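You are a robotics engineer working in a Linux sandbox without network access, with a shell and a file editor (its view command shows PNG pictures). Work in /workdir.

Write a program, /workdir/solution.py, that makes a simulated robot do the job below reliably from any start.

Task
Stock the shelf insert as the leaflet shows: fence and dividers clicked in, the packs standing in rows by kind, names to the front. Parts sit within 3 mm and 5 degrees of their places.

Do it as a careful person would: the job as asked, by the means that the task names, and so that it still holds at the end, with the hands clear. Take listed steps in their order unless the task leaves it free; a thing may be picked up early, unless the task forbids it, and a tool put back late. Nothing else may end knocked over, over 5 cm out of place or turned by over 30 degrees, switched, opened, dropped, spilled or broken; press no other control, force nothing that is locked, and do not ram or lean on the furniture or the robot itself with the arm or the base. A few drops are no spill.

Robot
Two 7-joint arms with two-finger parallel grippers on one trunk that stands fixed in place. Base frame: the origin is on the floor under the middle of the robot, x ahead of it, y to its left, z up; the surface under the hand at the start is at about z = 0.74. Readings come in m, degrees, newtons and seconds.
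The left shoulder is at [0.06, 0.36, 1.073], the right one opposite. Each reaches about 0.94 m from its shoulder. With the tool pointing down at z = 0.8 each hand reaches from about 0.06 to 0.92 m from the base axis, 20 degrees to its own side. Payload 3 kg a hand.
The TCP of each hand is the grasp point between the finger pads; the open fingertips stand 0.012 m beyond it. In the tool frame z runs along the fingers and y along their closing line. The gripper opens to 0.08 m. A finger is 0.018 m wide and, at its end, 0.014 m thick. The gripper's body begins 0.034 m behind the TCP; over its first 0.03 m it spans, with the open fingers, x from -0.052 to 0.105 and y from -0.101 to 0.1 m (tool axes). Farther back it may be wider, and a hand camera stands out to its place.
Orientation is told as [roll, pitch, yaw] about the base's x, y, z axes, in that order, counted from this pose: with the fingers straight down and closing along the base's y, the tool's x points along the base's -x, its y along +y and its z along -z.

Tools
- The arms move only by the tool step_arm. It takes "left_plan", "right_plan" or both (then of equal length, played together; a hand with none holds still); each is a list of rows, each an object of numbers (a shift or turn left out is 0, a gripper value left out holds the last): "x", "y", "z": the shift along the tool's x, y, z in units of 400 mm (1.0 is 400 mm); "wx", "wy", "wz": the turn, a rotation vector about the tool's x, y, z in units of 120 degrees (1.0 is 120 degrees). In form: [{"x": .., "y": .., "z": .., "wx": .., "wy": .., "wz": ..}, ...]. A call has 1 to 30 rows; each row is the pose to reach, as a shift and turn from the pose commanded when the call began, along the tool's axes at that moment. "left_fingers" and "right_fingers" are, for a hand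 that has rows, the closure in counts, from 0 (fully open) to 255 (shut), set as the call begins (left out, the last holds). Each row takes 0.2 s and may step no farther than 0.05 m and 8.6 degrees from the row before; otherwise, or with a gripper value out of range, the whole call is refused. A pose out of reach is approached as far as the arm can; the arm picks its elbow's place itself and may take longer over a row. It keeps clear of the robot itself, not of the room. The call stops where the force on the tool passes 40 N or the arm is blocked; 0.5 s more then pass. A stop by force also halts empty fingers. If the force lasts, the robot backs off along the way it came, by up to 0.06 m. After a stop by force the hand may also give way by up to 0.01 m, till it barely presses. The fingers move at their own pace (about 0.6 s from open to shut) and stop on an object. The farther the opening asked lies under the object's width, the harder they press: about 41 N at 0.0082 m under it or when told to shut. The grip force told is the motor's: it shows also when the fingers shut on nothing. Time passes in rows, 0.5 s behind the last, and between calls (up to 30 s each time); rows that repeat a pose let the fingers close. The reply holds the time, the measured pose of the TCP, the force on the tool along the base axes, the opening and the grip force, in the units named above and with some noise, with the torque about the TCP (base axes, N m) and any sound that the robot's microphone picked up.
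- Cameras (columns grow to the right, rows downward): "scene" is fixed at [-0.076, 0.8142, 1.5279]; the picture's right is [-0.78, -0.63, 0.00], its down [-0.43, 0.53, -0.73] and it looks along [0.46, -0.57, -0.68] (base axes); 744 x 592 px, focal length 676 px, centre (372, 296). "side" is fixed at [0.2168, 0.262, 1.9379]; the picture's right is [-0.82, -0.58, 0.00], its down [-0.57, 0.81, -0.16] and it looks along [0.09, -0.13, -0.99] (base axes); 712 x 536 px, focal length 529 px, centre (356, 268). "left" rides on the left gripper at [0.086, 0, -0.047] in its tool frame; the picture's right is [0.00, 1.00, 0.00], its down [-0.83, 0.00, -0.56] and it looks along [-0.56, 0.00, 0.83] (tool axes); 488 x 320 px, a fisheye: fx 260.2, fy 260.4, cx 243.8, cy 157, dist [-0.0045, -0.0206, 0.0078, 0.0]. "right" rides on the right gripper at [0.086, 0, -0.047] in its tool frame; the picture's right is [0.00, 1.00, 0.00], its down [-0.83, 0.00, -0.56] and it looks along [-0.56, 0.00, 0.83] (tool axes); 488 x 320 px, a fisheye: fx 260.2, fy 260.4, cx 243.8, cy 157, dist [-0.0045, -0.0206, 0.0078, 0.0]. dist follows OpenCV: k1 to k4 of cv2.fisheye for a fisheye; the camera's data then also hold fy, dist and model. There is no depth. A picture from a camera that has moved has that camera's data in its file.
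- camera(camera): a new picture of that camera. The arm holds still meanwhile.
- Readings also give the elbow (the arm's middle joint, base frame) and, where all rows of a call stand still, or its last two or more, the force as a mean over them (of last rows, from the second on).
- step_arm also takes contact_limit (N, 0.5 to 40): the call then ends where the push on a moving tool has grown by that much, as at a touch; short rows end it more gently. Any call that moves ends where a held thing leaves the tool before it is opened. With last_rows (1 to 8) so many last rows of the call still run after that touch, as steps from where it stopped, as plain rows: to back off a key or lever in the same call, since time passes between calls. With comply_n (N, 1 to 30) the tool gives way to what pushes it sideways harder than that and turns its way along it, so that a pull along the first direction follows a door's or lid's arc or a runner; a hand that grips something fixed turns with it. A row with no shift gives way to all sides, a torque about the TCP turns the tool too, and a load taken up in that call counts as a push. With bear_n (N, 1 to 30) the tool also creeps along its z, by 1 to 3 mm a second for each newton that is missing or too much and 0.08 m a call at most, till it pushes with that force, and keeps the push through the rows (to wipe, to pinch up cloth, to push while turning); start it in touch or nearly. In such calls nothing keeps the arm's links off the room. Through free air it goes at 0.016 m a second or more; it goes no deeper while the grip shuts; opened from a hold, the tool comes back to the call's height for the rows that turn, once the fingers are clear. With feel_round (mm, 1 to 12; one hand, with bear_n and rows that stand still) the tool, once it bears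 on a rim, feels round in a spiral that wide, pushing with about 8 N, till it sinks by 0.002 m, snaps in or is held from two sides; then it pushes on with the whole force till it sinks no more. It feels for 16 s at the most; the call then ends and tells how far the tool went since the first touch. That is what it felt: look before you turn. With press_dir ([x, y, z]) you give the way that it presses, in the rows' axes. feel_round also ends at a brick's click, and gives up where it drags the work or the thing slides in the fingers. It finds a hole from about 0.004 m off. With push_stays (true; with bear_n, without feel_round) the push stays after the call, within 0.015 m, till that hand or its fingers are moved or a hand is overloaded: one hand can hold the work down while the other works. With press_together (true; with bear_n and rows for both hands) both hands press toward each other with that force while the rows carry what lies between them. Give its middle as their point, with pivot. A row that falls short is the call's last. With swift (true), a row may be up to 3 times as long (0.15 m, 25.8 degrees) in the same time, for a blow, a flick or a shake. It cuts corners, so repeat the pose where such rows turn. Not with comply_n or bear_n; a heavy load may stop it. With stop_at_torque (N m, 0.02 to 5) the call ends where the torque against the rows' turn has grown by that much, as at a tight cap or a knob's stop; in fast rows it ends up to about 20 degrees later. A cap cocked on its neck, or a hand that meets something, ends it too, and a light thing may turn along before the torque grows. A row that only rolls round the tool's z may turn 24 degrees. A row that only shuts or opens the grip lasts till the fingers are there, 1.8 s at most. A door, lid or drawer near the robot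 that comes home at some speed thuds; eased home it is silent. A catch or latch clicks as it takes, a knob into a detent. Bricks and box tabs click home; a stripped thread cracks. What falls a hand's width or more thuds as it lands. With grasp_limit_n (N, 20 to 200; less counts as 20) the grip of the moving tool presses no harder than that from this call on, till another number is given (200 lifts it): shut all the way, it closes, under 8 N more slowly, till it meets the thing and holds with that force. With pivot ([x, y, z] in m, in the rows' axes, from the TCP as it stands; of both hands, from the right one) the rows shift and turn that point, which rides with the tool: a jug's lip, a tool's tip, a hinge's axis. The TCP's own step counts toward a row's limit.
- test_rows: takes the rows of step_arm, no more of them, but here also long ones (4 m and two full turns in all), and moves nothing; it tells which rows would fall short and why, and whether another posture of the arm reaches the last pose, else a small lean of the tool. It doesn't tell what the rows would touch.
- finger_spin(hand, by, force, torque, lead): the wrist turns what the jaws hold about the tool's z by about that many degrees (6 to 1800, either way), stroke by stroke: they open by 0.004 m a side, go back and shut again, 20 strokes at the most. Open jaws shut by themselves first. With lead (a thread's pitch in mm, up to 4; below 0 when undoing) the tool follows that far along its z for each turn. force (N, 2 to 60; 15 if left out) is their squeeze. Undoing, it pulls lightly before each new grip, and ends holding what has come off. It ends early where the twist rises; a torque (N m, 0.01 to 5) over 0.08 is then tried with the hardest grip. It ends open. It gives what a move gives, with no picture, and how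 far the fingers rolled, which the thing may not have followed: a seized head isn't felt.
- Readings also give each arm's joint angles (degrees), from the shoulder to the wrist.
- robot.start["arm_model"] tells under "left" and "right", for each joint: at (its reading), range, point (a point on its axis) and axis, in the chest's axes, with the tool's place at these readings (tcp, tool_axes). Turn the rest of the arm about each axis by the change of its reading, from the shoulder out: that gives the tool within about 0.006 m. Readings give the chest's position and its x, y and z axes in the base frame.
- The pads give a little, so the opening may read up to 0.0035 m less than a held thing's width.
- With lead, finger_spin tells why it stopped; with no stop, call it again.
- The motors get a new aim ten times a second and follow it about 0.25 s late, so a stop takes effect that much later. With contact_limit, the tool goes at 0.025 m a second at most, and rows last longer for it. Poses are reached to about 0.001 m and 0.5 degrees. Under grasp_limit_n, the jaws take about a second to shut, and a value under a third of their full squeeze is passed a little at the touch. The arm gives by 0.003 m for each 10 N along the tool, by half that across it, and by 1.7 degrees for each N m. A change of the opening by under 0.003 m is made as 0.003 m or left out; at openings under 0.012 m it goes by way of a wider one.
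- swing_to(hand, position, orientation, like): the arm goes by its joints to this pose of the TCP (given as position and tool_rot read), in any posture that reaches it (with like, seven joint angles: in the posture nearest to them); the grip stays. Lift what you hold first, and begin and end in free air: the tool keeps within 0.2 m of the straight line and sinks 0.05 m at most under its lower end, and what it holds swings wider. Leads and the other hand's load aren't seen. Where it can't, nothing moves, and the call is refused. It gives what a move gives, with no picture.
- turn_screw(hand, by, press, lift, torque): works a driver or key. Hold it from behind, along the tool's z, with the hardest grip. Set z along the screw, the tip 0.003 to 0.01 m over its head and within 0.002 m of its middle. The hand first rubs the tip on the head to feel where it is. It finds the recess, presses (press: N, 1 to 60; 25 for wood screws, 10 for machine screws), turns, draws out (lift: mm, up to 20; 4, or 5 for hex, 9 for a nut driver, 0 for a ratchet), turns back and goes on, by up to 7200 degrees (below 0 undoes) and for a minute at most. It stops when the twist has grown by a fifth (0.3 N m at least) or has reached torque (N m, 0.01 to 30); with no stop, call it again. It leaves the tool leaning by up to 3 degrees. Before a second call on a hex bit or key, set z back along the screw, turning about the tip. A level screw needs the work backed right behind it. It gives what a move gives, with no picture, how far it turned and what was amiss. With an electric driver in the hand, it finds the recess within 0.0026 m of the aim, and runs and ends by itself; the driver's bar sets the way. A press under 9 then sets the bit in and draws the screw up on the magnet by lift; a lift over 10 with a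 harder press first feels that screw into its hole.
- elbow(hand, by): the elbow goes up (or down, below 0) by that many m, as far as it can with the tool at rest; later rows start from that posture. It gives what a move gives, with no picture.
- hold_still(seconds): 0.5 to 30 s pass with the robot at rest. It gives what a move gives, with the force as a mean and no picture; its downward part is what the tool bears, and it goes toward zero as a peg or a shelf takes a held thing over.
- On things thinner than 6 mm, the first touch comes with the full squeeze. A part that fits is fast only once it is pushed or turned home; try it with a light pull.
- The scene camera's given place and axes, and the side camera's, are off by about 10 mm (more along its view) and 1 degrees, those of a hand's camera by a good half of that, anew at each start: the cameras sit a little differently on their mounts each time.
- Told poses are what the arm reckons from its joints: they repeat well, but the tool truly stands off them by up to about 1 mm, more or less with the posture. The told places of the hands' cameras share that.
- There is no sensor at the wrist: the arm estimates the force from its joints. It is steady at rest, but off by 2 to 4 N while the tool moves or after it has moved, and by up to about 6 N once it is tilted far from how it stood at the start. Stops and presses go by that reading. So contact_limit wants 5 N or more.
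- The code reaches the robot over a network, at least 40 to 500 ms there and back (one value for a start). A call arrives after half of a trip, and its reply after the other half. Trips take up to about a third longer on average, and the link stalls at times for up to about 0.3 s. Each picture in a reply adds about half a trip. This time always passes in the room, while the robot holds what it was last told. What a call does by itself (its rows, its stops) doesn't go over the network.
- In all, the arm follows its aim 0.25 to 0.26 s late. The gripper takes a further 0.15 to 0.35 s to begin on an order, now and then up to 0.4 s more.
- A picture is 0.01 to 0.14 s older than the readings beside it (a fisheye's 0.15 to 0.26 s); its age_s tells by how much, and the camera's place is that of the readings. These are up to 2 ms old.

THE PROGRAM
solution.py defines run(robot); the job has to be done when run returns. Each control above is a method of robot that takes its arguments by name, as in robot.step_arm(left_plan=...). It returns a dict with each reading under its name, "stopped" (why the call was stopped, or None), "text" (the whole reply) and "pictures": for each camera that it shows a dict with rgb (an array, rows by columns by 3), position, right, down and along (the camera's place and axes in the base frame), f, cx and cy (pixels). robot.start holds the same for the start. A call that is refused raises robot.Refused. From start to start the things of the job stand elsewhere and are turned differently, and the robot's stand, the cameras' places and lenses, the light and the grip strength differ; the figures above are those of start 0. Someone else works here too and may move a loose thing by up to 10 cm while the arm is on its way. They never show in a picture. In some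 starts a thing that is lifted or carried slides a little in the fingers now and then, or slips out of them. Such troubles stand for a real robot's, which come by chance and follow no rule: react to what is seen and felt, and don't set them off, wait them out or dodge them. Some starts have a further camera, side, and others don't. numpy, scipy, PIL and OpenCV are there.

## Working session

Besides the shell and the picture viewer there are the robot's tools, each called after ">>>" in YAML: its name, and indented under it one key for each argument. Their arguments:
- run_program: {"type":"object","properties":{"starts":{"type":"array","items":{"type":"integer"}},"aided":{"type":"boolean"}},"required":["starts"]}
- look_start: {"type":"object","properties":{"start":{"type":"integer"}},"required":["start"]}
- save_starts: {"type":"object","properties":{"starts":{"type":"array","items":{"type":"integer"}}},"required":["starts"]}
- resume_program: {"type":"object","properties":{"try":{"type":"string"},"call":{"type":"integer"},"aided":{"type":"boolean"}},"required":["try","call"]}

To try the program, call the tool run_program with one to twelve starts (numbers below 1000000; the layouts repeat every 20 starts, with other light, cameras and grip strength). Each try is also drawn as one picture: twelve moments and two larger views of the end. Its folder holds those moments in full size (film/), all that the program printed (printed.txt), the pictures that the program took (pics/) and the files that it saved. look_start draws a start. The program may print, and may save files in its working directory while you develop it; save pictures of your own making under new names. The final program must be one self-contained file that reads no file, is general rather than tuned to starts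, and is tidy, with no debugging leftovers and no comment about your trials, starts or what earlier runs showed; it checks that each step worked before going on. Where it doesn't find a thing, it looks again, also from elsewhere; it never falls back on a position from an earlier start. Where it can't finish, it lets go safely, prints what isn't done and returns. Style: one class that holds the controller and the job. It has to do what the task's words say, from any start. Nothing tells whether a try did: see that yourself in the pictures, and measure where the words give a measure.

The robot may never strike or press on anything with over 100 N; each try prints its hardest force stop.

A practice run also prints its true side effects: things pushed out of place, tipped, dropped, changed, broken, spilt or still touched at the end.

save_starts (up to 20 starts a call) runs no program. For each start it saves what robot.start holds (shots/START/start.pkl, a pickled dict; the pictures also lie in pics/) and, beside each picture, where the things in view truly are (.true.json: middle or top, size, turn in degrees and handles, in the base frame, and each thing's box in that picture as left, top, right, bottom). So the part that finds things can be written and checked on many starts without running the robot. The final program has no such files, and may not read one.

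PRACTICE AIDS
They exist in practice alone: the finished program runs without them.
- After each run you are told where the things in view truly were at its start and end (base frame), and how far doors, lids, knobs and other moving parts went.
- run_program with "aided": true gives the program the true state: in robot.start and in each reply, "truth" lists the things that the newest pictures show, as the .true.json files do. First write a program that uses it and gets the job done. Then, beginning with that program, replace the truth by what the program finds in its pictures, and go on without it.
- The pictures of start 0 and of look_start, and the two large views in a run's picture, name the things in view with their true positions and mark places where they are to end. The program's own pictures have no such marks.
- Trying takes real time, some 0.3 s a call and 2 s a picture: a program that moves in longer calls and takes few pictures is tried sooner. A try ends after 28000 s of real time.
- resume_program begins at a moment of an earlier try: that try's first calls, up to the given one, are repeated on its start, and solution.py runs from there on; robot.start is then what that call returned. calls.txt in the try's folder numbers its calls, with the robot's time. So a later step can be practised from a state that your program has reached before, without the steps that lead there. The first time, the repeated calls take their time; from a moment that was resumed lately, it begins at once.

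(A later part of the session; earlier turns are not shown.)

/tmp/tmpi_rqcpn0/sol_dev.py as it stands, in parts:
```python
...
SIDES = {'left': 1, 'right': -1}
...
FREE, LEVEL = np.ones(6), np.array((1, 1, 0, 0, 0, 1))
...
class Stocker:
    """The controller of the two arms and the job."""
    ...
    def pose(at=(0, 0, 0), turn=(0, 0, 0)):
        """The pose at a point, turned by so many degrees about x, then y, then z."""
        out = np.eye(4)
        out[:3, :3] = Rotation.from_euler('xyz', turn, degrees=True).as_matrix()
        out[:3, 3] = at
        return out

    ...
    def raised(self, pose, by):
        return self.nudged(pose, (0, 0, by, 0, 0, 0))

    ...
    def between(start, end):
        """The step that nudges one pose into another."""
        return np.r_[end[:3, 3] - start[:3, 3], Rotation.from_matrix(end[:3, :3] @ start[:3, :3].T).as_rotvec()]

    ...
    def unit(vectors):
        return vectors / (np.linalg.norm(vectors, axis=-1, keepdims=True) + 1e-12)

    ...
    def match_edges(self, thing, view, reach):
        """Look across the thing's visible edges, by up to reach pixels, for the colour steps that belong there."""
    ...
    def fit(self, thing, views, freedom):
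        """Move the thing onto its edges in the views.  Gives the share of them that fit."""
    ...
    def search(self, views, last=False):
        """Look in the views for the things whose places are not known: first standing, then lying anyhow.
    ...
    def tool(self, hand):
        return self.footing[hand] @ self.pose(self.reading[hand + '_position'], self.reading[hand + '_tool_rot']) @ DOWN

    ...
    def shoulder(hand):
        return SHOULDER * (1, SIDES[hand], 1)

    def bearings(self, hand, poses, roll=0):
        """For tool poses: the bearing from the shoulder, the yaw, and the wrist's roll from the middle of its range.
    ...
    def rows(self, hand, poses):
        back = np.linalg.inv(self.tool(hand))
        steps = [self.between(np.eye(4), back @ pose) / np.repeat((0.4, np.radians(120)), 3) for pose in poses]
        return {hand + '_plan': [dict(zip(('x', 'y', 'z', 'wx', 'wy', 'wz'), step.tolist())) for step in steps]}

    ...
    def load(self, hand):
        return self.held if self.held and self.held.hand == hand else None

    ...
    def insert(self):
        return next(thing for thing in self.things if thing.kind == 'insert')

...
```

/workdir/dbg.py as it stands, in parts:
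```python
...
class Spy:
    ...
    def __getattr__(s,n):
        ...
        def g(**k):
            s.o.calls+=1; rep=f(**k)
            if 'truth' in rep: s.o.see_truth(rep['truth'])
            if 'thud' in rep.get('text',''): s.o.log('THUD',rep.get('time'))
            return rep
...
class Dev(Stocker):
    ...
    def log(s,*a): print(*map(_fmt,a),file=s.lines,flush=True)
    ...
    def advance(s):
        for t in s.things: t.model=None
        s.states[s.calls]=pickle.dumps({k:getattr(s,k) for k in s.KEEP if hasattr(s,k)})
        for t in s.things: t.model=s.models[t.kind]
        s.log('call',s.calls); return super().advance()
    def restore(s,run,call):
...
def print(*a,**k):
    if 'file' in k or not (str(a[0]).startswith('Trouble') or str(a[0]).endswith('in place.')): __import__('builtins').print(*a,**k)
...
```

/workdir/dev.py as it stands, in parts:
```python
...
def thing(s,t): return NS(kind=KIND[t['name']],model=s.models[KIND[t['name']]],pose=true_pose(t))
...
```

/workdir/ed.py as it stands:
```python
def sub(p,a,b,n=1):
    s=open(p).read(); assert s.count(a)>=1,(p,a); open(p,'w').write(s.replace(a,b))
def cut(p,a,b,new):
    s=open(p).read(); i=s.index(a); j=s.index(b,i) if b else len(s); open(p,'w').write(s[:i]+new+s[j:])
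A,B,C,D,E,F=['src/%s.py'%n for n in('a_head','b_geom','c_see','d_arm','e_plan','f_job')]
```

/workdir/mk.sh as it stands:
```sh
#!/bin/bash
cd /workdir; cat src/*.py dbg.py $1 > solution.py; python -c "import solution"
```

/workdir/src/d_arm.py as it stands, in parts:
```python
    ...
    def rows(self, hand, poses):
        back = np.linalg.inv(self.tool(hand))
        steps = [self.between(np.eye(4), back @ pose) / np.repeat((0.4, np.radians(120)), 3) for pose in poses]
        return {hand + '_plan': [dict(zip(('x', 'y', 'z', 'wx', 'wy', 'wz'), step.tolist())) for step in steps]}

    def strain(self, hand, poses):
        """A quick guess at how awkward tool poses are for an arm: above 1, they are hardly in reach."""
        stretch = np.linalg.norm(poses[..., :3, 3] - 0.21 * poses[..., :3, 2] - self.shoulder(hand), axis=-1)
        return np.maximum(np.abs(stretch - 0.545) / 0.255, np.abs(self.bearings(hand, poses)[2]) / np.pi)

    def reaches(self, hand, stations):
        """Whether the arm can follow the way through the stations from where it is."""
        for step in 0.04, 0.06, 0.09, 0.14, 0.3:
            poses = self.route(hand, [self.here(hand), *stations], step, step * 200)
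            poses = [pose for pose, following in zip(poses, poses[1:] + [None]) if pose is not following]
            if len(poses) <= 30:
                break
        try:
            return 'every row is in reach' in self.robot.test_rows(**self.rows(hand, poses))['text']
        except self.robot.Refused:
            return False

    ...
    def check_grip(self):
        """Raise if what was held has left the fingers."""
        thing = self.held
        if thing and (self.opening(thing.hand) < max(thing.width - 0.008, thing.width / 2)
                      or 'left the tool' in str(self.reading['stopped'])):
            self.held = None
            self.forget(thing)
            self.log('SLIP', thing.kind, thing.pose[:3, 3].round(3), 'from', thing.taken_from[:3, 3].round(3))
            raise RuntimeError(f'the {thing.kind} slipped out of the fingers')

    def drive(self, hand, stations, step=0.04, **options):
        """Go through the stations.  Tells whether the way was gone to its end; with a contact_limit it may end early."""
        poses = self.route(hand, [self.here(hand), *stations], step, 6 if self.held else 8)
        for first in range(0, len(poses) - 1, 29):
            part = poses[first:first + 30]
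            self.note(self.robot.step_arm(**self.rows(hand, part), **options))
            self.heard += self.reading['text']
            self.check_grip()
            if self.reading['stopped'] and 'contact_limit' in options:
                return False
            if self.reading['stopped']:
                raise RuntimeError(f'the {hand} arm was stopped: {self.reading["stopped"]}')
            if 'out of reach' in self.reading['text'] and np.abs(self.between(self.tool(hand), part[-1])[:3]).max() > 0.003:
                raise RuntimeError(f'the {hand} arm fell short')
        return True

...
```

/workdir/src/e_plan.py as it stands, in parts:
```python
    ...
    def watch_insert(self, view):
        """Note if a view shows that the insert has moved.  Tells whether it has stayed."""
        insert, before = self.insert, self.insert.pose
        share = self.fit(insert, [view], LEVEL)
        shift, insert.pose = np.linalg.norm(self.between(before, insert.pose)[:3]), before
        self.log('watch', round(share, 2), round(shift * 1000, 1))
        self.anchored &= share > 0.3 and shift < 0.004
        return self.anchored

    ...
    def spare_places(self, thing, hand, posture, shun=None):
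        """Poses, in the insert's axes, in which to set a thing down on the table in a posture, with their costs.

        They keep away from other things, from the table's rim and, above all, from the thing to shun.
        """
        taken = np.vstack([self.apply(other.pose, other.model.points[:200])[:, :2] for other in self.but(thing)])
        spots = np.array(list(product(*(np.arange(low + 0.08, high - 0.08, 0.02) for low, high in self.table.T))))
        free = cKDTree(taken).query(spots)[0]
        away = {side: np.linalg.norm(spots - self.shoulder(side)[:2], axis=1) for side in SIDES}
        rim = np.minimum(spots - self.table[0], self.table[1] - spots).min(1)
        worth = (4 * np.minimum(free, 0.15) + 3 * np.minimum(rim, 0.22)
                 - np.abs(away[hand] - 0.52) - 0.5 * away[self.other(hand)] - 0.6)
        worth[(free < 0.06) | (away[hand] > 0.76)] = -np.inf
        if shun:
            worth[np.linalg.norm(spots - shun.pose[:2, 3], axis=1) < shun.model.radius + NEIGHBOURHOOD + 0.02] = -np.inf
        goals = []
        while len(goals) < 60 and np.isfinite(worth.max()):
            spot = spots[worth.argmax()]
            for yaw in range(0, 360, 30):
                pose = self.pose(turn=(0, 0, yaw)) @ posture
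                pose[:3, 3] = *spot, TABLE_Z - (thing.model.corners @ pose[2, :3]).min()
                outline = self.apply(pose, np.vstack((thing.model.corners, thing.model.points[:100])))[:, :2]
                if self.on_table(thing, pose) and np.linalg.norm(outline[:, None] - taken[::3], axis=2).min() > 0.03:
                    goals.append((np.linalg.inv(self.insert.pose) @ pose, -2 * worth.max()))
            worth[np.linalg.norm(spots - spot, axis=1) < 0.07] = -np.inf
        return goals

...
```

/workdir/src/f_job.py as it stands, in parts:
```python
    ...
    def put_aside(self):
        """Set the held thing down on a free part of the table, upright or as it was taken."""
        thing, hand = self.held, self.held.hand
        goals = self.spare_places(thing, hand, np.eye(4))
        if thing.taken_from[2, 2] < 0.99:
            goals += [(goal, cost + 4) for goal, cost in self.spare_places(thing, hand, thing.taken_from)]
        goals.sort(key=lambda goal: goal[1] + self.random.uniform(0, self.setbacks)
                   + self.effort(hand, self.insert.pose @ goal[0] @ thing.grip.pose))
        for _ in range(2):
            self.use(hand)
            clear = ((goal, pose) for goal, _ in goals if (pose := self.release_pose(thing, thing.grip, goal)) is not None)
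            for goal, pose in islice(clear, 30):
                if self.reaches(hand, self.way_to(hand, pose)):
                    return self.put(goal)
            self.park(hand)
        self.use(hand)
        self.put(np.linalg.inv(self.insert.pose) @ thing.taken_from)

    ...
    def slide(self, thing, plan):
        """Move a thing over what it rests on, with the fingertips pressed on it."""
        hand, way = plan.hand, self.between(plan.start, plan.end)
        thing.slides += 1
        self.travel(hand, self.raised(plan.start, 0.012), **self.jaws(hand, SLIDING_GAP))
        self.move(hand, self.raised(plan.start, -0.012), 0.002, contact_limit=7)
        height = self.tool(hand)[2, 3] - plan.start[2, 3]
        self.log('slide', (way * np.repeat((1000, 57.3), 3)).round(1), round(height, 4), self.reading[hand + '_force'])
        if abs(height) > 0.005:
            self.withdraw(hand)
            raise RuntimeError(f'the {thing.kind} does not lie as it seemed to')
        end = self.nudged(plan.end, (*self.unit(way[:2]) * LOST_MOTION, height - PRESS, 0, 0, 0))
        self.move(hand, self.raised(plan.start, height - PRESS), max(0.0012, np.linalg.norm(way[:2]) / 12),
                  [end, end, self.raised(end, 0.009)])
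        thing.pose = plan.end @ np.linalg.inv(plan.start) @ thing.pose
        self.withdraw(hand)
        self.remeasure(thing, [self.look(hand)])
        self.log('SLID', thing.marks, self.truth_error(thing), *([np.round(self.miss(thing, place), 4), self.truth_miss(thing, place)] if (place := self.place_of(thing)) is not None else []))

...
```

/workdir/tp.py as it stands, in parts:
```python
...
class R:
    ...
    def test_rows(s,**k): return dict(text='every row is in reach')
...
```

```bash
cd /workdir && cat > k2.py <<'E'
from dev import *
import re,collections
np.set_printoptions(precision=0,suppress=True,linewidth=150)
s=Stocker.__new__(Stocker)
for r in('3000','3021'):
    m,out=pickle.load(open(f'runs/021_start{r}/ik.pkl','rb')); rows=[]
    for o in out:
        p=o['poses'][-1]; h=o['hand']; b,y,roll=s.bearings(h,p); lean=np.degrees(np.arccos(-p[2,2])); ok='every row' in o['text']
        t=np.array([-np.sin(b),np.cos(b)])@p[:2,2]*M.SIDES[h]; rad=np.array([np.cos(b),np.sin(b)])@p[:2,2]
        rows.append((np.degrees(roll),ok,lean,rad*100,t*100,np.linalg.norm(p[:2,3]-s.shoulder(h)[:2])*100,p[2,3]*100))
    rows.sort(); print(r,out[0]['q0'])
    print(' '.join(('%d'%x[0])+('' if x[1] else '(!%d,%d,%d,%d)'%x[3:]) for x in rows))
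E
OMP_NUM_THREADS=1 python k2.py
```

```text
3000 [-1.1, -40.1, -16.4, 135.0, -10.5, 84.0, -12.6]
-176(!58,-75,53,106) -175(!2,48,53,82) -168 -165(!-6,44,56,107) -162(!-21,86,61,111) -160(!37,2,72,82) -158 -152(!64,22,41,107) -145(!-9,72,42,109) -141(!-71,29,56,111) -137(!0,59,60,79) -137(!13,58,57,118) -136(!0,-68,48,81) -134 -128(!-38,-69,54,107) -122(!54,5,70,84) -120(!0,3,45,84) -116 -116 -111 -110 -109(!17,-18,55,107) -109(!-36,30,63,118) -106(!-4,49,31,82) -103 -96 -88 -88 -86 -85 -83 -83 -80 -76 -76 -70 -64 -59 -56 -56 -56 -55 -54 -52 -45 -43 -28 -27 -25 -23 -18 -14 0 1 1 2 8 8 9 15 17 19 21 22 32 32 34 39 39 41 41 44 47 56 73 77 81 83 85 86 86 86 93 97 101 105 105 107 109 111 116 117 120 120 120 123 128 130 140 140 149 152 158 163 163 171 172 173 174 175
3021 [-6.9, -39.2, -12.2, 135.1, -7.7, 83.5, -15.6]
-178(!54,-29,50,105) -168(!7,84,36,117) -167(!17,69,64,81) -166(!-20,-11,70,83) -163(!-11,-47,63,79) -163(!-18,87,51,114) -162(!14,-32,78,82) -161(!-9,-32,49,83) -158 -157(!66,42,43,115) -155(!-4,-6,46,106) -151(!-30,6,58,78) -149(!-47,-44,53,80) -149 -148 -147 -144(!20,6,67,79) -144(!-22,89,43,115) -142(!-40,58,41,84) -140(!1,-1,53,114) -140(!4,-40,47,105) -140 -139(!67,-27,53,84) -139(!-8,26,37,113) -136(!-65,-10,29,78) -135(!-1,-4,57,117) -131(!4,8,42,79) -130 -130 -130(!48,81,65,119) -129(!12,-58,55,107) -120(!43,20,39,108) -117(!-58,40,61,83) -102 -102 -101 -84 -79 -72 -67 -60 -59 -56 -54 -53 -48 -46 -44 -36 -35 -34 -32 -28 -20 -16 -11 -10 -8 -7 0 1 2 3 8 9 9 18 22 27 27 30 30 36 36(!-87,2,60,108) 45 50 50 54 62 69 70 72 75 77 81 85 89 94 95 100 104 104 104 107 111 112 114 117 132 135 136 139 144 164 167 168 168 174 176 177(!-63,-31,60,111)
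```

```bash
cd /workdir && cat > k3.py <<'E'
from dev import *
import re,collections
s=Stocker.__new__(Stocker)
for r in('3000','3021'):
    m,out=pickle.load(open(f'runs/021_start{r}/ik.pkl','rb')); res=[]
    for o in out:
        P0=s.pose((0.38,0.5*M.SIDES[o['hand']],1.2))@M.DOWN
        rv=np.array([s.between(np.eye(4),np.linalg.inv(P0)@p)[3:] for p in o['poses']]); jump=np.flatnonzero(np.linalg.norm(np.diff(rv,axis=0),axis=1)>2)
        ok='every row' in o['text']
        if len(jump) or not ok: res.append(f"{jump+2}:{'ok' if ok else re.search(r'row (\d+)',o['text'])[1]}")
    print(' '.join(res))
E
OMP_NUM_THREADS=1 python k3.py
```

```text
[20]:20 [20]:20 [19]:19 [27]:27 [25]:ok [24]:24 [19]:19 [27]:27 [18]:18 [19]:19 [26]:26 [17]:17 [18]:18 [17]:17 [18]:18 [19]:19 [29]:ok [19]:19 [20]:20
[20]:20 [19]:19 [23]:23 [19]:19 [20]:21 [19]:19 [17]:17 [20]:20 [26]:26 [17]:17 [21]:21 [19]:ok [23]:23 [18]:18 [20]:ok [18]:18 []:16 [25]:25 [20]:20 [18]:18 [21]:21 [24]:24 [18]:18 [27]:27 [16]:16 [18]:18 [20]:ok []:19 [21]:ok [19]:19 [24]:24 [25]:25
```

```bash
cd /workdir && cat > e3.py <<'E'
from ed import *
cut(D,"        back = np.linalg.inv(self.tool(hand))","    def strain",'''        """The rows that lead through tool poses.  Their turns go on past half a turn, as the arm follows them literally."""
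        back, steps = np.linalg.inv(self.tool(hand)), [np.zeros(6)]
        for pose in poses:
            step = self.between(np.eye(4), back @ pose)
            turns = [step[3:] + self.unit(step[3:]) * 2 * np.pi * laps for laps in (0, -1, 1)]
            steps.append(np.r_[step[:3], min(turns, key=lambda turn: np.linalg.norm(turn - steps[-1][3:]))])
        scaled = steps[1:] / np.repeat((0.4, np.radians(120)), 3)
        return {hand + '_plan': [dict(zip(('x', 'y', 'z', 'wx', 'wy', 'wz'), row)) for row in scaled.tolist()]}

''')
sub(D,"""        for first in range(0, len(poses) - 1, 29):
            part = poses[first:first + 30]""","""        for first in range(0, len(poses) - 1, 21):
            part = poses[first:first + 22]""")
sub(D,"""            return 'every row is in reach' in self.robot.test_rows(**self.rows(hand, poses))['text']
""","""            text = self.robot.test_rows(**self.rows(hand, poses))['text']
            if 'every row' not in text: self.log('unreached', len(poses), text[text.find('(row'):][:60])
            return 'every row is in reach' in text
""")
sub(D,"raise RuntimeError(f'the {hand} arm fell short')","raise RuntimeError(f'the {hand} arm fell short' + str(self.reading[hand + '_joint angles']) + self.reading['text'].split('arm can')[-1][:50])")
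sub(E,"""        share = self.fit(insert, [view], LEVEL)
""","""        if self.match_edges(insert, view, 4)[3] < 40:
            return True
        share = self.fit(insert, [view], LEVEL)
""")
sub(E,"goals.append((np.linalg.inv(self.insert.pose) @ pose, -2 * worth.max()))","""cost = self.random.uniform(0, 0.3 * thing.tries + self.setbacks) - 2 * worth.max()
                    goals.append((np.linalg.inv(self.insert.pose) @ pose, cost))""")
sub(F,"""goal[1] + self.random.uniform(0, self.setbacks)
                   + self.effort""","goal[1] + self.effort")
sub(F,"[end, end, self.raised(end, 0.009)])","[end, end, self.raised(end, 0.009)], contact_limit=32)")
sub('dbg.py',"        s.log('call',s.calls); return","        if s.reading['time']>2900: s.log('CAP'); print('capped'); return False\n        s.log('call',s.calls); return")
sub('dbg.py',"            if 'thud' in","            if 'passed its limit' in str(rep.get('stopped')): s.o.log('FORCE',rep['time'],[f.name for f in traceback.extract_stack()[-6:-1]])\n            if 'thud' in")
E
PYTHONPATH=. python e3.py && ./mk.sh && python tq.py 8 2>&1 | tail -3; cat > sm.sh <<'E'
#!/bin/bash
# sm.sh NNN : summary of a batch
for d in runs/$1_*; do echo "## ${d#runs/} $(tail -1 $d/log.txt | cut -c1-30) slides $(grep -c ^slide $d/log.txt) unreached $(grep -c ^unreached $d/log.txt) $(grep -E '^(touch|press|== (fence|divider))' $d/log.txt | awk '/^==/{printf " |%s",substr($2,1,1)} /^touch/{printf " %.1f",$4*1000} /^press/{printf "%s",($5=="True"?"!":"-")}') $(python ev.py $d)"
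grep -E '^(TROUBLE|SLIP|GONE|UNSEEN|short|width|no |handover|FORCE|CAP|Trace)' $d/log.txt | grep -v 'slipped out' | sed -E 's/^(handover [a-z]+ [^ ]+ [^ ]+ [^ ]+).*/\1/; s/^(UNSEEN [a-z]+).*/\1/; s/ from .*//' | cut -c1-${2:-110} | paste -sd';' | cut -c1-900 | grep .; done
E
cat > ev.py <<'E'
import sys,pickle,numpy as np
S=pickle.load(open(sys.argv[1]+'/shots.pkl','rb')); T={}
N={'small day pack':(.114,.0411,5,.793),'small night pack':(0,.0672,3,.793),'slim liner carton':(-.114,.0512,4,.788)}
for x in S[::-1]:
    f=[t for t in x['truth'] if t['name']=='front fence']
    if f and sum(t['name'] in N for t in x['truth'])==12:
        c=np.array(f[0]['centre'][:2])+(.0913,0); out=[]
        for t in x['truth']:
            if t['name'] in N:
                y,p,n,z=N[t['name']]; out.append((min(np.linalg.norm(np.array(t['centre'])-(*(c+(.0153+(k-(n-1)/2)*p,y)),z)) for k in range(n))*1000,abs(t['yaw']+90)))
        out=np.array(out); print('worst',np.sort(out[:,0])[::-1][:3].round(1),out[:,1].max(),'@',int(x['time'])); break
E
chmod +x sm.sh; for s in 108 110 111 113 102 105; do python ev.py runs/020_start$s; done
```

```text
8
  3
worst [2.3 1.3 1.3] 1.0 @ 1490
worst [2.  1.6 1.6] 1.0 @ 1569
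worst [1.9 1.3 1.2] 2.0 @ 4575
worst [1.9 1.6 1.3] 1.0 @ 1919
worst [2.2 1.6 1.6] 1.0 @ 1489
worst [1.9 1.9 1.7] 1.0 @ 1365
```

>>> run_program:
  starts: [121,123,126,127,129,132,134,135,136,137,138,139]
  aided: true

```text
start 121: the program ran to its end; ended at 1401 s after 787 calls; force stops 0; side effects: none; picture: runs/022_start121/film.png
truly, at the start (base frame, m): small day pack middle [0.506, 0.269, 0.779], turned -16.0 degrees; slim liner carton middle [0.793, 0.225, 0.774], turned 110.0 degrees; small night pack middle [0.483, 0.361, 0.779], turned 175.0 degrees; small day pack middle [0.693, 0.357, 0.779], turned -179.0 degrees; slim liner carton middle [0.413, 0.519, 0.774], turned -38.0 degrees; small day pack middle [0.541, 0.49, 0.779], turned -27.0 degrees; small night pack middle [0.492, -0.286, 0.779], turned 5.0 degrees; small day pack middle [0.611, -0.293, 0.779], turned -174.0 degrees; slim liner carton middle [0.461, -0.365, 0.774], turned -179.0 degrees; small day pack middle [0.582, -0.383, 0.779], turned -167.0 degrees; small night pack middle [0.506, -0.476, 0.779], turned -145.0 degrees; slim liner carton middle [0.735, -0.267, 0.774], turned -44.0 degrees; front fence middle [0.707, -0.002, 0.758], turned -82.0 degrees; lane divider middle [0.487, 0.205, 0.766], turned -92.0 degrees; lane divider middle [0.533, -0.212, 0.766], turned -96.0 degrees; shelf insert middle [0.534, 0.0, 0.761], turned -90.0 degrees
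truly, at the end (base frame, m): small day pack middle [0.468, 0.115, 0.793], turned -90.0 degrees; slim liner carton middle [0.574, -0.115, 0.788], turned -90.0 degrees; small night pack middle [0.551, 0.0, 0.793], turned -90.0 degrees; small day pack middle [0.509, 0.113, 0.793], turned -90.0 degrees; slim liner carton middle [0.627, -0.114, 0.788], turned -91.0 degrees; small day pack middle [0.55, 0.113, 0.793], turned -89.0 degrees; small night pack middle [0.482, 0.0, 0.793], turned -90.0 degrees; small day pack middle [0.593, 0.113, 0.793], turned -89.0 degrees; slim liner carton middle [0.473, -0.113, 0.788], turned -90.0 degrees; small day pack middle [0.633, 0.113, 0.793], turned -90.0 degrees; small night pack middle [0.618, 0.0, 0.793], turned -90.0 degrees; slim liner carton middle [0.524, -0.114, 0.788], turned -91.0 degrees; front fence middle [0.443, 0.0, 0.766], turned -90.0 degrees; lane divider middle [0.553, 0.057, 0.774], turned -90.0 degrees; lane divider middle [0.553, -0.057, 0.774], turned -90.0 degrees

start 123: the program ran to its end; ended at 1347 s after 727 calls; force stops 0; side effects: none; picture: runs/022_start123/film.png
truly, at the start (base frame, m): small day pack middle [0.409, 0.335, 0.779], turned -172.0 degrees; slim liner carton middle [0.685, 0.381, 0.774], turned -98.0 degrees; small night pack middle [0.369, 0.457, 0.779], turned -162.0 degrees; small day pack middle [0.528, 0.41, 0.779], turned -83.0 degrees; slim liner carton middle [0.355, 0.585, 0.774], turned -129.0 degrees; small day pack middle [0.609, 0.517, 0.779], turned -20.0 degrees; small night pack middle [0.385, -0.239, 0.779], turned 4.0 degrees; small day pack middle [0.5, -0.236, 0.779], turned 176.0 degrees; slim liner carton middle [0.333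, -0.332, 0.774], turned 169.0 degrees; small day pack middle [0.49, -0.326, 0.779], turned -16.0 degrees; small night pack middle [0.381, -0.441, 0.779], turned -165.0 degrees; slim liner carton middle [0.696, -0.24, 0.774], turned 91.0 degrees; front fence middle [0.606, 0.003, 0.758], turned -87.0 degrees; lane divider middle [0.473, 0.27, 0.766], turned -90.0 degrees; lane divider middle [0.423, -0.169, 0.766], turned -97.0 degrees; shelf insert leaflet middle [0.777, 0.071, 0.873], turned -79.0 degrees
truly, at the end (base frame, m): small day pack middle [0.368, 0.164, 0.793], turned -89.0 degrees; slim liner carton middle [0.474, -0.064, 0.788], turned -90.0 degrees; small night pack middle [0.449, 0.05, 0.793], turned -89.0 degrees; small day pack middle [0.408, 0.164, 0.793], turned -89.0 degrees; slim liner carton middle [0.528, -0.065, 0.788], turned -90.0 degrees; small day pack middle [0.45, 0.163, 0.793], turned -90.0 degrees; small night pack middle [0.382, 0.049, 0.793], turned -90.0 degrees; small day pack middle [0.492, 0.164, 0.793], turned -89.0 degrees; slim liner carton middle [0.373, -0.064, 0.788], turned -90.0 degrees; small day pack middle [0.534, 0.162, 0.793], turned -89.0 degrees; small night pack middle [0.517, 0.05, 0.793], turned -90.0 degrees; slim liner carton middle [0.424, -0.064, 0.788], turned -90.0 degrees; front fence middle [0.343, 0.05, 0.766], turned -90.0 degrees; lane divider middle [0.453, 0.107, 0.774], turned -90.0 degrees; lane divider middle [0.453, -0.007, 0.774], turned -90.0 degrees

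start 126: the program ran to its end; ended at 1336 s after 758 calls; force stops 0; side effects: none; picture: runs/022_start126/film.png
truly, at the start (base frame, m): small day pack middle [0.464, 0.383, 0.779], turned 162.0 degrees; slim liner carton middle [0.619, 0.381, 0.774], turned 2.0 degrees; small night pack middle [0.402, 0.5, 0.779], turned 163.0 degrees; small day pack middle [0.534, 0.468, 0.779], turned -170.0 degrees; slim liner carton middle [0.464, 0.636, 0.774], turned -28.0 degrees; small day pack middle [0.617, 0.556, 0.779], turned -168.0 degrees; small night pack middle [0.365, -0.22, 0.779], turned -7.0 degrees; small day pack middle [0.532, -0.191, 0.779], turned -177.0 degrees; slim liner carton middle [0.588, -0.275, 0.774], turned -3.0 degrees; small day pack middle [0.699, -0.182, 0.779], turned -4.0 degrees; small night pack middle [0.45, -0.371, 0.779], turned 59.0 degrees; slim liner carton middle [0.589, -0.438, 0.774], turned -76.0 degrees; front fence middle [0.658, 0.03, 0.758], turned -86.0 degrees; lane divider middle [0.501, 0.305, 0.766], turned -94.0 degrees; lane divider middle [0.493, -0.124, 0.766], turned -91.0 degrees; shelf insert middle [0.484, 0.1, 0.761], turned -90.0 degrees
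truly, at the end (base frame, m): small day pack middle [0.417, 0.213, 0.793], turned -90.0 degrees; slim liner carton middle [0.475, -0.015, 0.788], turned -89.0 degrees; small night pack middle [0.499, 0.099, 0.793], turned -89.0 degrees; small day pack middle [0.459, 0.214, 0.793], turned -90.0 degrees; slim liner carton middle [0.577, -0.014, 0.788], turned -90.0 degrees; small day pack middle [0.499, 0.213, 0.793], turned -89.0 degrees; small night pack middle [0.432, 0.1, 0.793], turned -89.0 degrees; small day pack middle [0.54, 0.214, 0.793], turned -88.0 degrees; slim liner carton middle [0.423, -0.014, 0.788], turned -90.0 degrees; small day pack middle [0.582, 0.212, 0.793], turned -90.0 degrees; small night pack middle [0.568, 0.1, 0.793], turned -89.0 degrees; slim liner carton middle [0.526, -0.015, 0.788], turned -91.0 degrees; front fence middle [0.393, 0.1, 0.766], turned -90.0 degrees; lane divider middle [0.503, 0.157, 0.774], turned -90.0 degrees; lane divider middle [0.503, 0.043, 0.774], turned -90.0 degrees

start 127: the program ran to its end; ended at 1300 s after 720 calls; force stops 0; side effects: none; picture: runs/022_start127/film.png
truly, at the start (base frame, m): small day pack middle [0.411, 0.326, 0.779], turned 7.0 degrees; slim liner carton middle [0.603, 0.298, 0.774], turned -60.0 degrees; small night pack middle [0.323, 0.444, 0.779], turned 170.0 degrees; small day pack middle [0.572, 0.409, 0.779], turned -160.0 degrees; slim liner carton middle [0.376, 0.609, 0.774], turned -133.0 degrees; small day pack middle [0.556, 0.534, 0.779], turned 34.0 degrees; small night pack middle [0.346, -0.213, 0.779], turned 8.0 degrees; small day pack middle [0.507, -0.218, 0.779], turned 177.0 degrees; slim liner carton middle [0.504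, -0.461, 0.774], turned -80.0 degrees; small day pack middle [0.467, -0.307, 0.779], turned 25.0 degrees; small night pack middle [0.36, -0.4, 0.779], turned 165.0 degrees; slim liner carton middle [0.634, -0.194, 0.774], turned -4.0 degrees; front fence middle [0.646, 0.052, 0.758], turned -85.0 degrees; lane divider middle [0.439, 0.273, 0.766], turned -91.0 degrees; lane divider middle [0.406, -0.155, 0.766], turned -90.0 degrees; shelf insert middle [0.435, 0.05, 0.761], turned -90.0 degrees
truly, at the end (base frame, m): small day pack middle [0.367, 0.163, 0.793], turned -90.0 degrees; slim liner carton middle [0.424, -0.064, 0.788], turned -91.0 degrees; small night pack middle [0.451, 0.051, 0.793], turned -90.0 degrees; small day pack middle [0.408, 0.164, 0.793], turned -89.0 degrees; slim liner carton middle [0.527, -0.065, 0.788], turned -90.0 degrees; small day pack middle [0.45, 0.162, 0.793], turned -90.0 degrees; small night pack middle [0.383, 0.049, 0.793], turned -90.0 degrees; small day pack middle [0.491, 0.163, 0.793], turned -90.0 degrees; slim liner carton middle [0.476, -0.064, 0.788], turned -91.0 degrees; small day pack middle [0.532, 0.163, 0.793], turned -90.0 degrees; small night pack middle [0.518, 0.05, 0.793], turned -90.0 degrees; slim liner carton middle [0.373, -0.065, 0.788], turned -90.0 degrees; front fence middle [0.343, 0.05, 0.766], turned -90.0 degrees; lane divider middle [0.453, 0.107, 0.774], turned -90.0 degrees; lane divider middle [0.453, -0.007, 0.774], turned 90.0 degrees

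start 129: the program ran to its end; ended at 1955 s after 1134 calls; force stops 0; side effects: none; picture: runs/022_start129/film.png
truly, at the start (base frame, m): small day pack middle [0.466, 0.269, 0.779], turned 8.0 degrees; slim liner carton middle [0.611, 0.238, 0.774], turned 0.0 degrees; small night pack middle [0.482, 0.353, 0.779], turned -171.0 degrees; small day pack middle [0.652, 0.303, 0.779], turned 171.0 degrees; slim liner carton middle [0.447, 0.529, 0.774], turned 83.0 degrees; small day pack middle [0.613, 0.43, 0.779], turned 21.0 degrees; small night pack middle [0.492, -0.337, 0.779], turned 10.0 degrees; small day pack middle [0.635, -0.355, 0.779], turned 162.0 degrees; slim liner carton middle [0.625, -0.608, 0.774], turned -156.0 degrees; small day pack middle [0.663, -0.448, 0.779], turned 178.0 degrees; small night pack middle [0.461, -0.575, 0.779], turned 86.0 degrees; slim liner carton middle [0.534, -0.452, 0.774], turned -33.0 degrees; front fence middle [0.713, 0.028, 0.758], turned -84.0 degrees; lane divider middle [0.522, 0.171, 0.766], turned -92.0 degrees; lane divider middle [0.545, -0.272, 0.766], turned -92.0 degrees; shelf insert middle [0.534, -0.05, 0.761], turned -90.0 degrees
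truly, at the end (base frame, m): small day pack middle [0.467, 0.066, 0.793], turned -88.0 degrees; slim liner carton middle [0.524, -0.161, 0.788], turned -90.0 degrees; small night pack middle [0.548, -0.047, 0.793], turned -90.0 degrees; small day pack middle [0.507, 0.067, 0.793], turned -90.0 degrees; slim liner carton middle [0.626, -0.16, 0.788], turned -90.0 degrees; small day pack middle [0.55, 0.066, 0.793], turned -89.0 degrees; small night pack middle [0.482, -0.047, 0.793], turned -89.0 degrees; small day pack middle [0.59, 0.067, 0.793], turned -89.0 degrees; slim liner carton middle [0.577, -0.161, 0.788], turned -90.0 degrees; small day pack middle [0.632, 0.068, 0.793], turned -89.0 degrees; small night pack middle [0.618, -0.047, 0.793], turned -89.0 degrees; slim liner carton middle [0.472, -0.162, 0.788], turned -90.0 degrees; front fence middle [0.442, -0.047, 0.766], turned -90.0 degrees; lane divider middle [0.552, 0.01, 0.774], turned -90.0 degrees; lane divider middle [0.553, -0.104, 0.774], turned -90.0 degrees

start 132: the program ran to its end; ended at 1942 s after 1040 calls; force stops 5, the hardest at 40 N; side effects: none; picture: runs/022_start132/film.png
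truly, at the start (base frame, m): small day pack middle [0.353, 0.223, 0.779], turned 3.0 degrees; slim liner carton middle [0.483, 0.247, 0.774], turned 150.0 degrees; small night pack middle [0.362, 0.322, 0.779], turned 180.0 degrees; small day pack middle [0.61, 0.288, 0.779], turned 167.0 degrees; slim liner carton middle [0.489, 0.371, 0.774], turned 60.0 degrees; small day pack middle [0.62, 0.411, 0.779], turned 21.0 degrees; small night pack middle [0.323, -0.335, 0.779], turned 6.0 degrees; small day pack middle [0.524, -0.353, 0.779], turned -164.0 degrees; slim liner carton middle [0.38, -0.428, 0.774], turned 173.0 degrees; small day pack middle [0.519, -0.43, 0.779], turned -11.0 degrees; small night pack middle [0.452, -0.536, 0.779], turned 140.0 degrees; slim liner carton middle [0.592, -0.575, 0.774], turned -86.0 degrees; front fence middle [0.594, -0.034, 0.758], turned -86.0 degrees; lane divider middle [0.438, 0.166, 0.766], turned -95.0 degrees; lane divider middle [0.461, -0.273, 0.766], turned -89.0 degrees; shelf insert middle [0.434, -0.05, 0.761], turned -90.0 degrees
truly, at the end (base frame, m): small day pack middle [0.369, 0.064, 0.793], turned -89.0 degrees; slim liner carton middle [0.425, -0.165, 0.788], turned -90.0 degrees; small night pack middle [0.449, -0.051, 0.793], turned -90.0 degrees; small day pack middle [0.41, 0.064, 0.793], turned -89.0 degrees; slim liner carton middle [0.527, -0.164, 0.788], turned -90.0 degrees; small day pack middle [0.451, 0.063, 0.793], turned -90.0 degrees; small night pack middle [0.382, -0.049, 0.793], turned -90.0 degrees; small day pack middle [0.49, 0.062, 0.793], turned -89.0 degrees; slim liner carton middle [0.375, -0.163, 0.788], turned -90.0 degrees; small day pack middle [0.532, 0.065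, 0.793], turned -90.0 degrees; small night pack middle [0.517, -0.051, 0.793], turned -90.0 degrees; slim liner carton middle [0.477, -0.164, 0.788], turned -91.0 degrees; front fence middle [0.343, -0.05, 0.766], turned -90.0 degrees; lane divider middle [0.453, 0.007, 0.774], turned -90.0 degrees; lane divider middle [0.453, -0.107, 0.774], turned -90.0 degrees

start 134: the program ran to its end; ended at 1393 s after 779 calls; force stops 0; side effects: none; picture: runs/022_start134/film.png
truly, at the start (base frame, m): small day pack middle [0.333, 0.248, 0.779], turned -174.0 degrees; slim liner carton middle [0.605, 0.293, 0.774], turned 0.0 degrees; small night pack middle [0.37, 0.397, 0.779], turned 21.0 degrees; small day pack middle [0.461, 0.293, 0.779], turned 166.0 degrees; slim liner carton middle [0.349, 0.579, 0.774], turned -140.0 degrees; small day pack middle [0.613, 0.42, 0.779], turned 20.0 degrees; small night pack middle [0.345, -0.284, 0.779], turned -176.0 degrees; small day pack middle [0.479, -0.283, 0.779], turned -172.0 degrees; slim liner carton middle [0.626, -0.396, 0.774], turned -13.0 degrees; small day pack middle [0.487, -0.371, 0.779], turned -10.0 degrees; small night pack middle [0.34, -0.457, 0.779], turned 168.0 degrees; slim liner carton middle [0.489, -0.507, 0.774], turned -154.0 degrees; front fence middle [0.595, -0.08, 0.758], turned -89.0 degrees; lane divider middle [0.503, 0.205, 0.766], turned -91.0 degrees; lane divider middle [0.469, -0.212, 0.766], turned -91.0 degrees; shelf insert middle [0.434, 0.0, 0.761], turned -90.0 degrees
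truly, at the end (base frame, m): small day pack middle [0.367, 0.114, 0.793], turned -90.0 degrees; slim liner carton middle [0.476, -0.115, 0.788], turned -91.0 degrees; small night pack middle [0.449, 0.0, 0.793], turned -89.0 degrees; small day pack middle [0.409, 0.113, 0.793], turned -89.0 degrees; slim liner carton middle [0.526, -0.113, 0.788], turned -90.0 degrees; small day pack middle [0.45, 0.113, 0.793], turned -89.0 degrees; small night pack middle [0.383, -0.001, 0.793], turned -90.0 degrees; small day pack middle [0.492, 0.114, 0.793], turned -89.0 degrees; slim liner carton middle [0.372, -0.115, 0.788], turned -90.0 degrees; small day pack middle [0.532, 0.113, 0.793], turned -89.0 degrees; small night pack middle [0.518, 0.001, 0.793], turned -90.0 degrees; slim liner carton middle [0.425, -0.115, 0.788], turned -90.0 degrees; front fence middle [0.343, 0.0, 0.766], turned -90.0 degrees; lane divider middle [0.453, 0.057, 0.774], turned -90.0 degrees; lane divider middle [0.453, -0.057, 0.774], turned -90.0 degrees

start 135: the program ran to its end; ended at 1310 s after 790 calls; force stops 0; side effects: none; picture: runs/022_start135/film.png
truly, at the start (base frame, m): small day pack middle [0.399, 0.269, 0.779], turned 10.0 degrees; slim liner carton middle [0.593, 0.281, 0.774], turned -180.0 degrees; small night pack middle [0.399, 0.367, 0.779], turned 171.0 degrees; small day pack middle [0.554, 0.37, 0.779], turned -153.0 degrees; slim liner carton middle [0.42, 0.491, 0.774], turned 118.0 degrees; small day pack middle [0.6, 0.482, 0.779], turned -22.0 degrees; small night pack middle [0.372, -0.263, 0.779], turned -24.0 degrees; small day pack middle [0.577, -0.305, 0.779], turned 179.0 degrees; slim liner carton middle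 [0.399, -0.351, 0.774], turned -175.0 degrees; small day pack middle [0.605, -0.395, 0.779], turned -168.0 degrees; small night pack middle [0.389, -0.474, 0.779], turned -166.0 degrees; slim liner carton middle [0.53, -0.492, 0.774], turned 128.0 degrees; front fence middle [0.641, 0.041, 0.758], turned -92.0 degrees; lane divider middle [0.474, 0.205, 0.766], turned -88.0 degrees; lane divider middle [0.561, -0.217, 0.766], turned -79.0 degrees; shelf insert middle [0.484, 0.0, 0.761], turned -90.0 degrees
truly, at the end (base frame, m): small day pack middle [0.418, 0.113, 0.793], turned -90.0 degrees; slim liner carton middle [0.474, -0.116, 0.788], turned -90.0 degrees; small night pack middle [0.499, 0.0, 0.793], turned -90.0 degrees; small day pack middle [0.46, 0.113, 0.793], turned -89.0 degrees; slim liner carton middle [0.577, -0.114, 0.788], turned -91.0 degrees; small day pack middle [0.501, 0.114, 0.793], turned -89.0 degrees; small night pack middle [0.433, 0.001, 0.793], turned -90.0 degrees; small day pack middle [0.54, 0.113, 0.793], turned -88.0 degrees; slim liner carton middle [0.423, -0.114, 0.788], turned -90.0 degrees; small day pack middle [0.583, 0.115, 0.793], turned -90.0 degrees; small night pack middle [0.568, -0.001, 0.793], turned -90.0 degrees; slim liner carton middle [0.527, -0.114, 0.788], turned -91.0 degrees; front fence middle [0.393, 0.0, 0.766], turned -90.0 degrees; lane divider middle [0.503, 0.057, 0.774], turned -90.0 degrees; lane divider middle [0.503, -0.057, 0.774], turned -90.0 degrees

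start 136: the program ran to its end; ended at 1229 s after 746 calls; force stops 0; side effects: none; picture: runs/022_start136/film.png
truly, at the start (base frame, m): small day pack middle [0.498, 0.196, 0.779], turned -5.0 degrees; slim liner carton middle [0.729, 0.168, 0.774], turned 8.0 degrees; small night pack middle [0.479, 0.27, 0.779], turned 7.0 degrees; small day pack middle [0.612, 0.226, 0.779], turned 179.0 degrees; slim liner carton middle [0.478, 0.452, 0.774], turned -34.0 degrees; small day pack middle [0.722, 0.383, 0.779], turned -18.0 degrees; small night pack middle [0.511, -0.381, 0.779], turned 0.0 degrees; small day pack middle [0.768, -0.352, 0.779], turned -150.0 degrees; slim liner carton middle [0.474, -0.475, 0.774], turned -150.0 degrees; small day pack middle [0.707, -0.445, 0.779], turned 17.0 degrees; small night pack middle [0.596, -0.606, 0.779], turned 167.0 degrees; slim liner carton middle [0.767, -0.604, 0.774], turned -19.0 degrees; front fence middle [0.775, -0.085, 0.758], turned -102.0 degrees; lane divider middle [0.552, 0.126, 0.766], turned -91.0 degrees; lane divider middle [0.587, -0.312, 0.766], turned -90.0 degrees; shelf insert middle [0.584, -0.1, 0.761], turned -90.0 degrees
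truly, at the end (base frame, m): small day pack middle [0.517, 0.014, 0.793], turned -90.0 degrees; slim liner carton middle [0.574, -0.213, 0.788], turned -90.0 degrees; small night pack middle [0.599, -0.099, 0.793], turned -90.0 degrees; small day pack middle [0.557, 0.013, 0.793], turned -89.0 degrees; slim liner carton middle [0.676, -0.215, 0.788], turned -90.0 degrees; small day pack middle [0.6, 0.014, 0.793], turned -90.0 degrees; small night pack middle [0.533, -0.1, 0.793], turned -90.0 degrees; small day pack middle [0.641, 0.014, 0.793], turned -89.0 degrees; slim liner carton middle [0.523, -0.214, 0.788], turned -90.0 degrees; small day pack middle [0.682, 0.012, 0.793], turned -89.0 degrees; small night pack middle [0.668, -0.1, 0.793], turned -90.0 degrees; slim liner carton middle [0.626, -0.213, 0.788], turned -90.0 degrees; front fence middle [0.493, -0.1, 0.766], turned -90.0 degrees; lane divider middle [0.603, -0.043, 0.774], turned -90.0 degrees; lane divider middle [0.603, -0.157, 0.774], turned -90.0 degrees

start 137: the program ran to its end; ended at 2524 s after 1336 calls; force stops 0; side effects: none; picture: runs/022_start137/film.png
truly, at the start (base frame, m): small day pack middle [0.389, 0.283, 0.779], turned -19.0 degrees; slim liner carton middle [0.59, 0.277, 0.774], turned 7.0 degrees; small night pack middle [0.419, 0.412, 0.779], turned 161.0 degrees; small day pack middle [0.606, 0.376, 0.779], turned 167.0 degrees; slim liner carton middle [0.468, 0.548, 0.774], turned 131.0 degrees; small day pack middle [0.625, 0.474, 0.779], turned 11.0 degrees; small night pack middle [0.377, -0.293, 0.779], turned 0.0 degrees; small day pack middle [0.569, -0.306, 0.779], turned -180.0 degrees; slim liner carton middle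 [0.41, -0.377, 0.774], turned 176.0 degrees; small day pack middle [0.61, -0.404, 0.779], turned 20.0 degrees; small night pack middle [0.385, -0.484, 0.779], turned 139.0 degrees; slim liner carton middle [0.623, -0.523, 0.774], turned -82.0 degrees; front fence middle [0.689, -0.063, 0.758], turned -95.0 degrees; lane divider middle [0.495, 0.214, 0.766], turned -91.0 degrees; lane divider middle [0.515, -0.217, 0.766], turned -86.0 degrees; shelf insert middle [0.484, 0.0, 0.761], turned -90.0 degrees
truly, at the end (base frame, m): small day pack middle [0.418, 0.112, 0.793], turned -89.0 degrees; slim liner carton middle [0.423, -0.114, 0.788], turned -90.0 degrees; small night pack middle [0.5, -0.001, 0.793], turned -90.0 degrees; small day pack middle [0.459, 0.114, 0.793], turned -89.0 degrees; slim liner carton middle [0.578, -0.114, 0.788], turned -90.0 degrees; small day pack middle [0.502, 0.114, 0.793], turned -89.0 degrees; small night pack middle [0.433, 0.0, 0.793], turned -90.0 degrees; small day pack middle [0.543, 0.114, 0.793], turned -89.0 degrees; slim liner carton middle [0.525, -0.116, 0.788], turned -90.0 degrees; small day pack middle [0.583, 0.113, 0.793], turned -89.0 degrees; small night pack middle [0.565, -0.001, 0.793], turned -87.0 degrees; slim liner carton middle [0.474, -0.115, 0.788], turned -90.0 degrees; front fence middle [0.393, 0.0, 0.766], turned -90.0 degrees; lane divider middle [0.503, 0.057, 0.774], turned -90.0 degrees; lane divider middle [0.503, -0.057, 0.774], turned -90.0 degrees
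night: 2 of 3 in place; the rest is not done.

start 138: the program ran to its end; ended at 1499 s after 905 calls; force stops 0; side effects: none; picture: runs/022_start138/film.png
truly, at the start (base frame, m): small day pack middle [0.498, 0.399, 0.779], turned 10.0 degrees; slim liner carton middle [0.599, 0.669, 0.774], turned 43.0 degrees; small night pack middle [0.527, 0.487, 0.779], turned 159.0 degrees; small day pack middle [0.709, 0.459, 0.779], turned -165.0 degrees; slim liner carton middle [0.469, 0.6, 0.774], turned -166.0 degrees; small day pack middle [0.758, 0.54, 0.779], turned 12.0 degrees; small night pack middle [0.471, -0.189, 0.779], turned 0.0 degrees; small day pack middle [0.617, -0.19, 0.779], turned -178.0 degrees; slim liner carton middle [0.585, -0.262, 0.774], turned -180.0 degrees; small day pack middle [0.744, -0.236, 0.779], turned -15.0 degrees; small night pack middle [0.541, -0.346, 0.779], turned 176.0 degrees; slim liner carton middle [0.677, -0.421, 0.774], turned -140.0 degrees; front fence middle [0.754, 0.142, 0.758], turned -86.0 degrees; lane divider middle [0.58, 0.333, 0.766], turned -93.0 degrees; lane divider middle [0.608, -0.119, 0.766], turned -100.0 degrees; shelf insert middle [0.585, 0.1, 0.761], turned -90.0 degrees
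truly, at the end (base frame, m): small day pack middle [0.518, 0.214, 0.793], turned -90.0 degrees; slim liner carton middle [0.678, -0.014, 0.788], turned -91.0 degrees; small night pack middle [0.599, 0.099, 0.793], turned -89.0 degrees; small day pack middle [0.56, 0.212, 0.793], turned -90.0 degrees; slim liner carton middle [0.626, -0.015, 0.788], turned -90.0 degrees; small day pack middle [0.599, 0.213, 0.793], turned -89.0 degrees; small night pack middle [0.533, 0.099, 0.793], turned -90.0 degrees; small day pack middle [0.64, 0.212, 0.793], turned -88.0 degrees; slim liner carton middle [0.525, -0.015, 0.788], turned -90.0 degrees; small day pack middle [0.683, 0.213, 0.793], turned -90.0 degrees; small night pack middle [0.667, 0.1, 0.793], turned -89.0 degrees; slim liner carton middle [0.574, -0.015, 0.788], turned -90.0 degrees; front fence middle [0.493, 0.1, 0.766], turned -90.0 degrees; lane divider middle [0.603, 0.157, 0.774], turned -90.0 degrees; lane divider middle [0.603, 0.043, 0.774], turned -90.0 degrees

start 139: the program ran to its end; ended at 2087 s after 1068 calls; force stops 0; side effects: none; picture: runs/022_start139/film.png
truly, at the start (base frame, m): small day pack middle [0.434, 0.29, 0.779], turned 0.0 degrees; slim liner carton middle [0.633, 0.282, 0.774], turned 6.0 degrees; small night pack middle [0.442, 0.386, 0.779], turned 178.0 degrees; small day pack middle [0.58, 0.362, 0.779], turned 171.0 degrees; slim liner carton middle [0.585, 0.51, 0.774], turned -53.0 degrees; small day pack middle [0.712, 0.43, 0.779], turned -22.0 degrees; small night pack middle [0.429, -0.286, 0.779], turned 147.0 degrees; small day pack middle [0.607, -0.275, 0.779], turned -168.0 degrees; slim liner carton middle [0.452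, -0.521, 0.774], turned 107.0 degrees; small day pack middle [0.589, -0.4, 0.779], turned 1.0 degrees; small night pack middle [0.579, -0.502, 0.779], turned 163.0 degrees; slim liner carton middle [0.743, -0.261, 0.774], turned 35.0 degrees; front fence middle [0.712, -0.011, 0.758], turned -85.0 degrees; lane divider middle [0.573, 0.223, 0.766], turned -86.0 degrees; lane divider middle [0.544, -0.208, 0.766], turned -90.0 degrees; shelf insert middle [0.534, 0.0, 0.761], turned -90.0 degrees
truly, at the end (base frame, m): small day pack middle [0.468, 0.114, 0.793], turned -90.0 degrees; slim liner carton middle [0.524, -0.114, 0.788], turned -90.0 degrees; small night pack middle [0.549, 0.0, 0.793], turned -89.0 degrees; small day pack middle [0.509, 0.113, 0.793], turned -89.0 degrees; slim liner carton middle [0.625, -0.114, 0.788], turned -90.0 degrees; small day pack middle [0.55, 0.113, 0.793], turned -90.0 degrees; small night pack middle [0.482, -0.001, 0.793], turned -90.0 degrees; small day pack middle [0.632, 0.113, 0.793], turned -89.0 degrees; slim liner carton middle [0.576, -0.114, 0.788], turned -90.0 degrees; small day pack middle [0.592, 0.113, 0.793], turned -90.0 degrees; small night pack middle [0.617, 0.001, 0.793], turned -90.0 degrees; slim liner carton middle [0.473, -0.114, 0.788], turned -90.0 degrees; front fence middle [0.443, 0.0, 0.766], turned -90.0 degrees; lane divider middle [0.553, 0.057, 0.774], turned -90.0 degrees; lane divider middle [0.553, -0.057, 0.774], turned -90.0 degrees
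```

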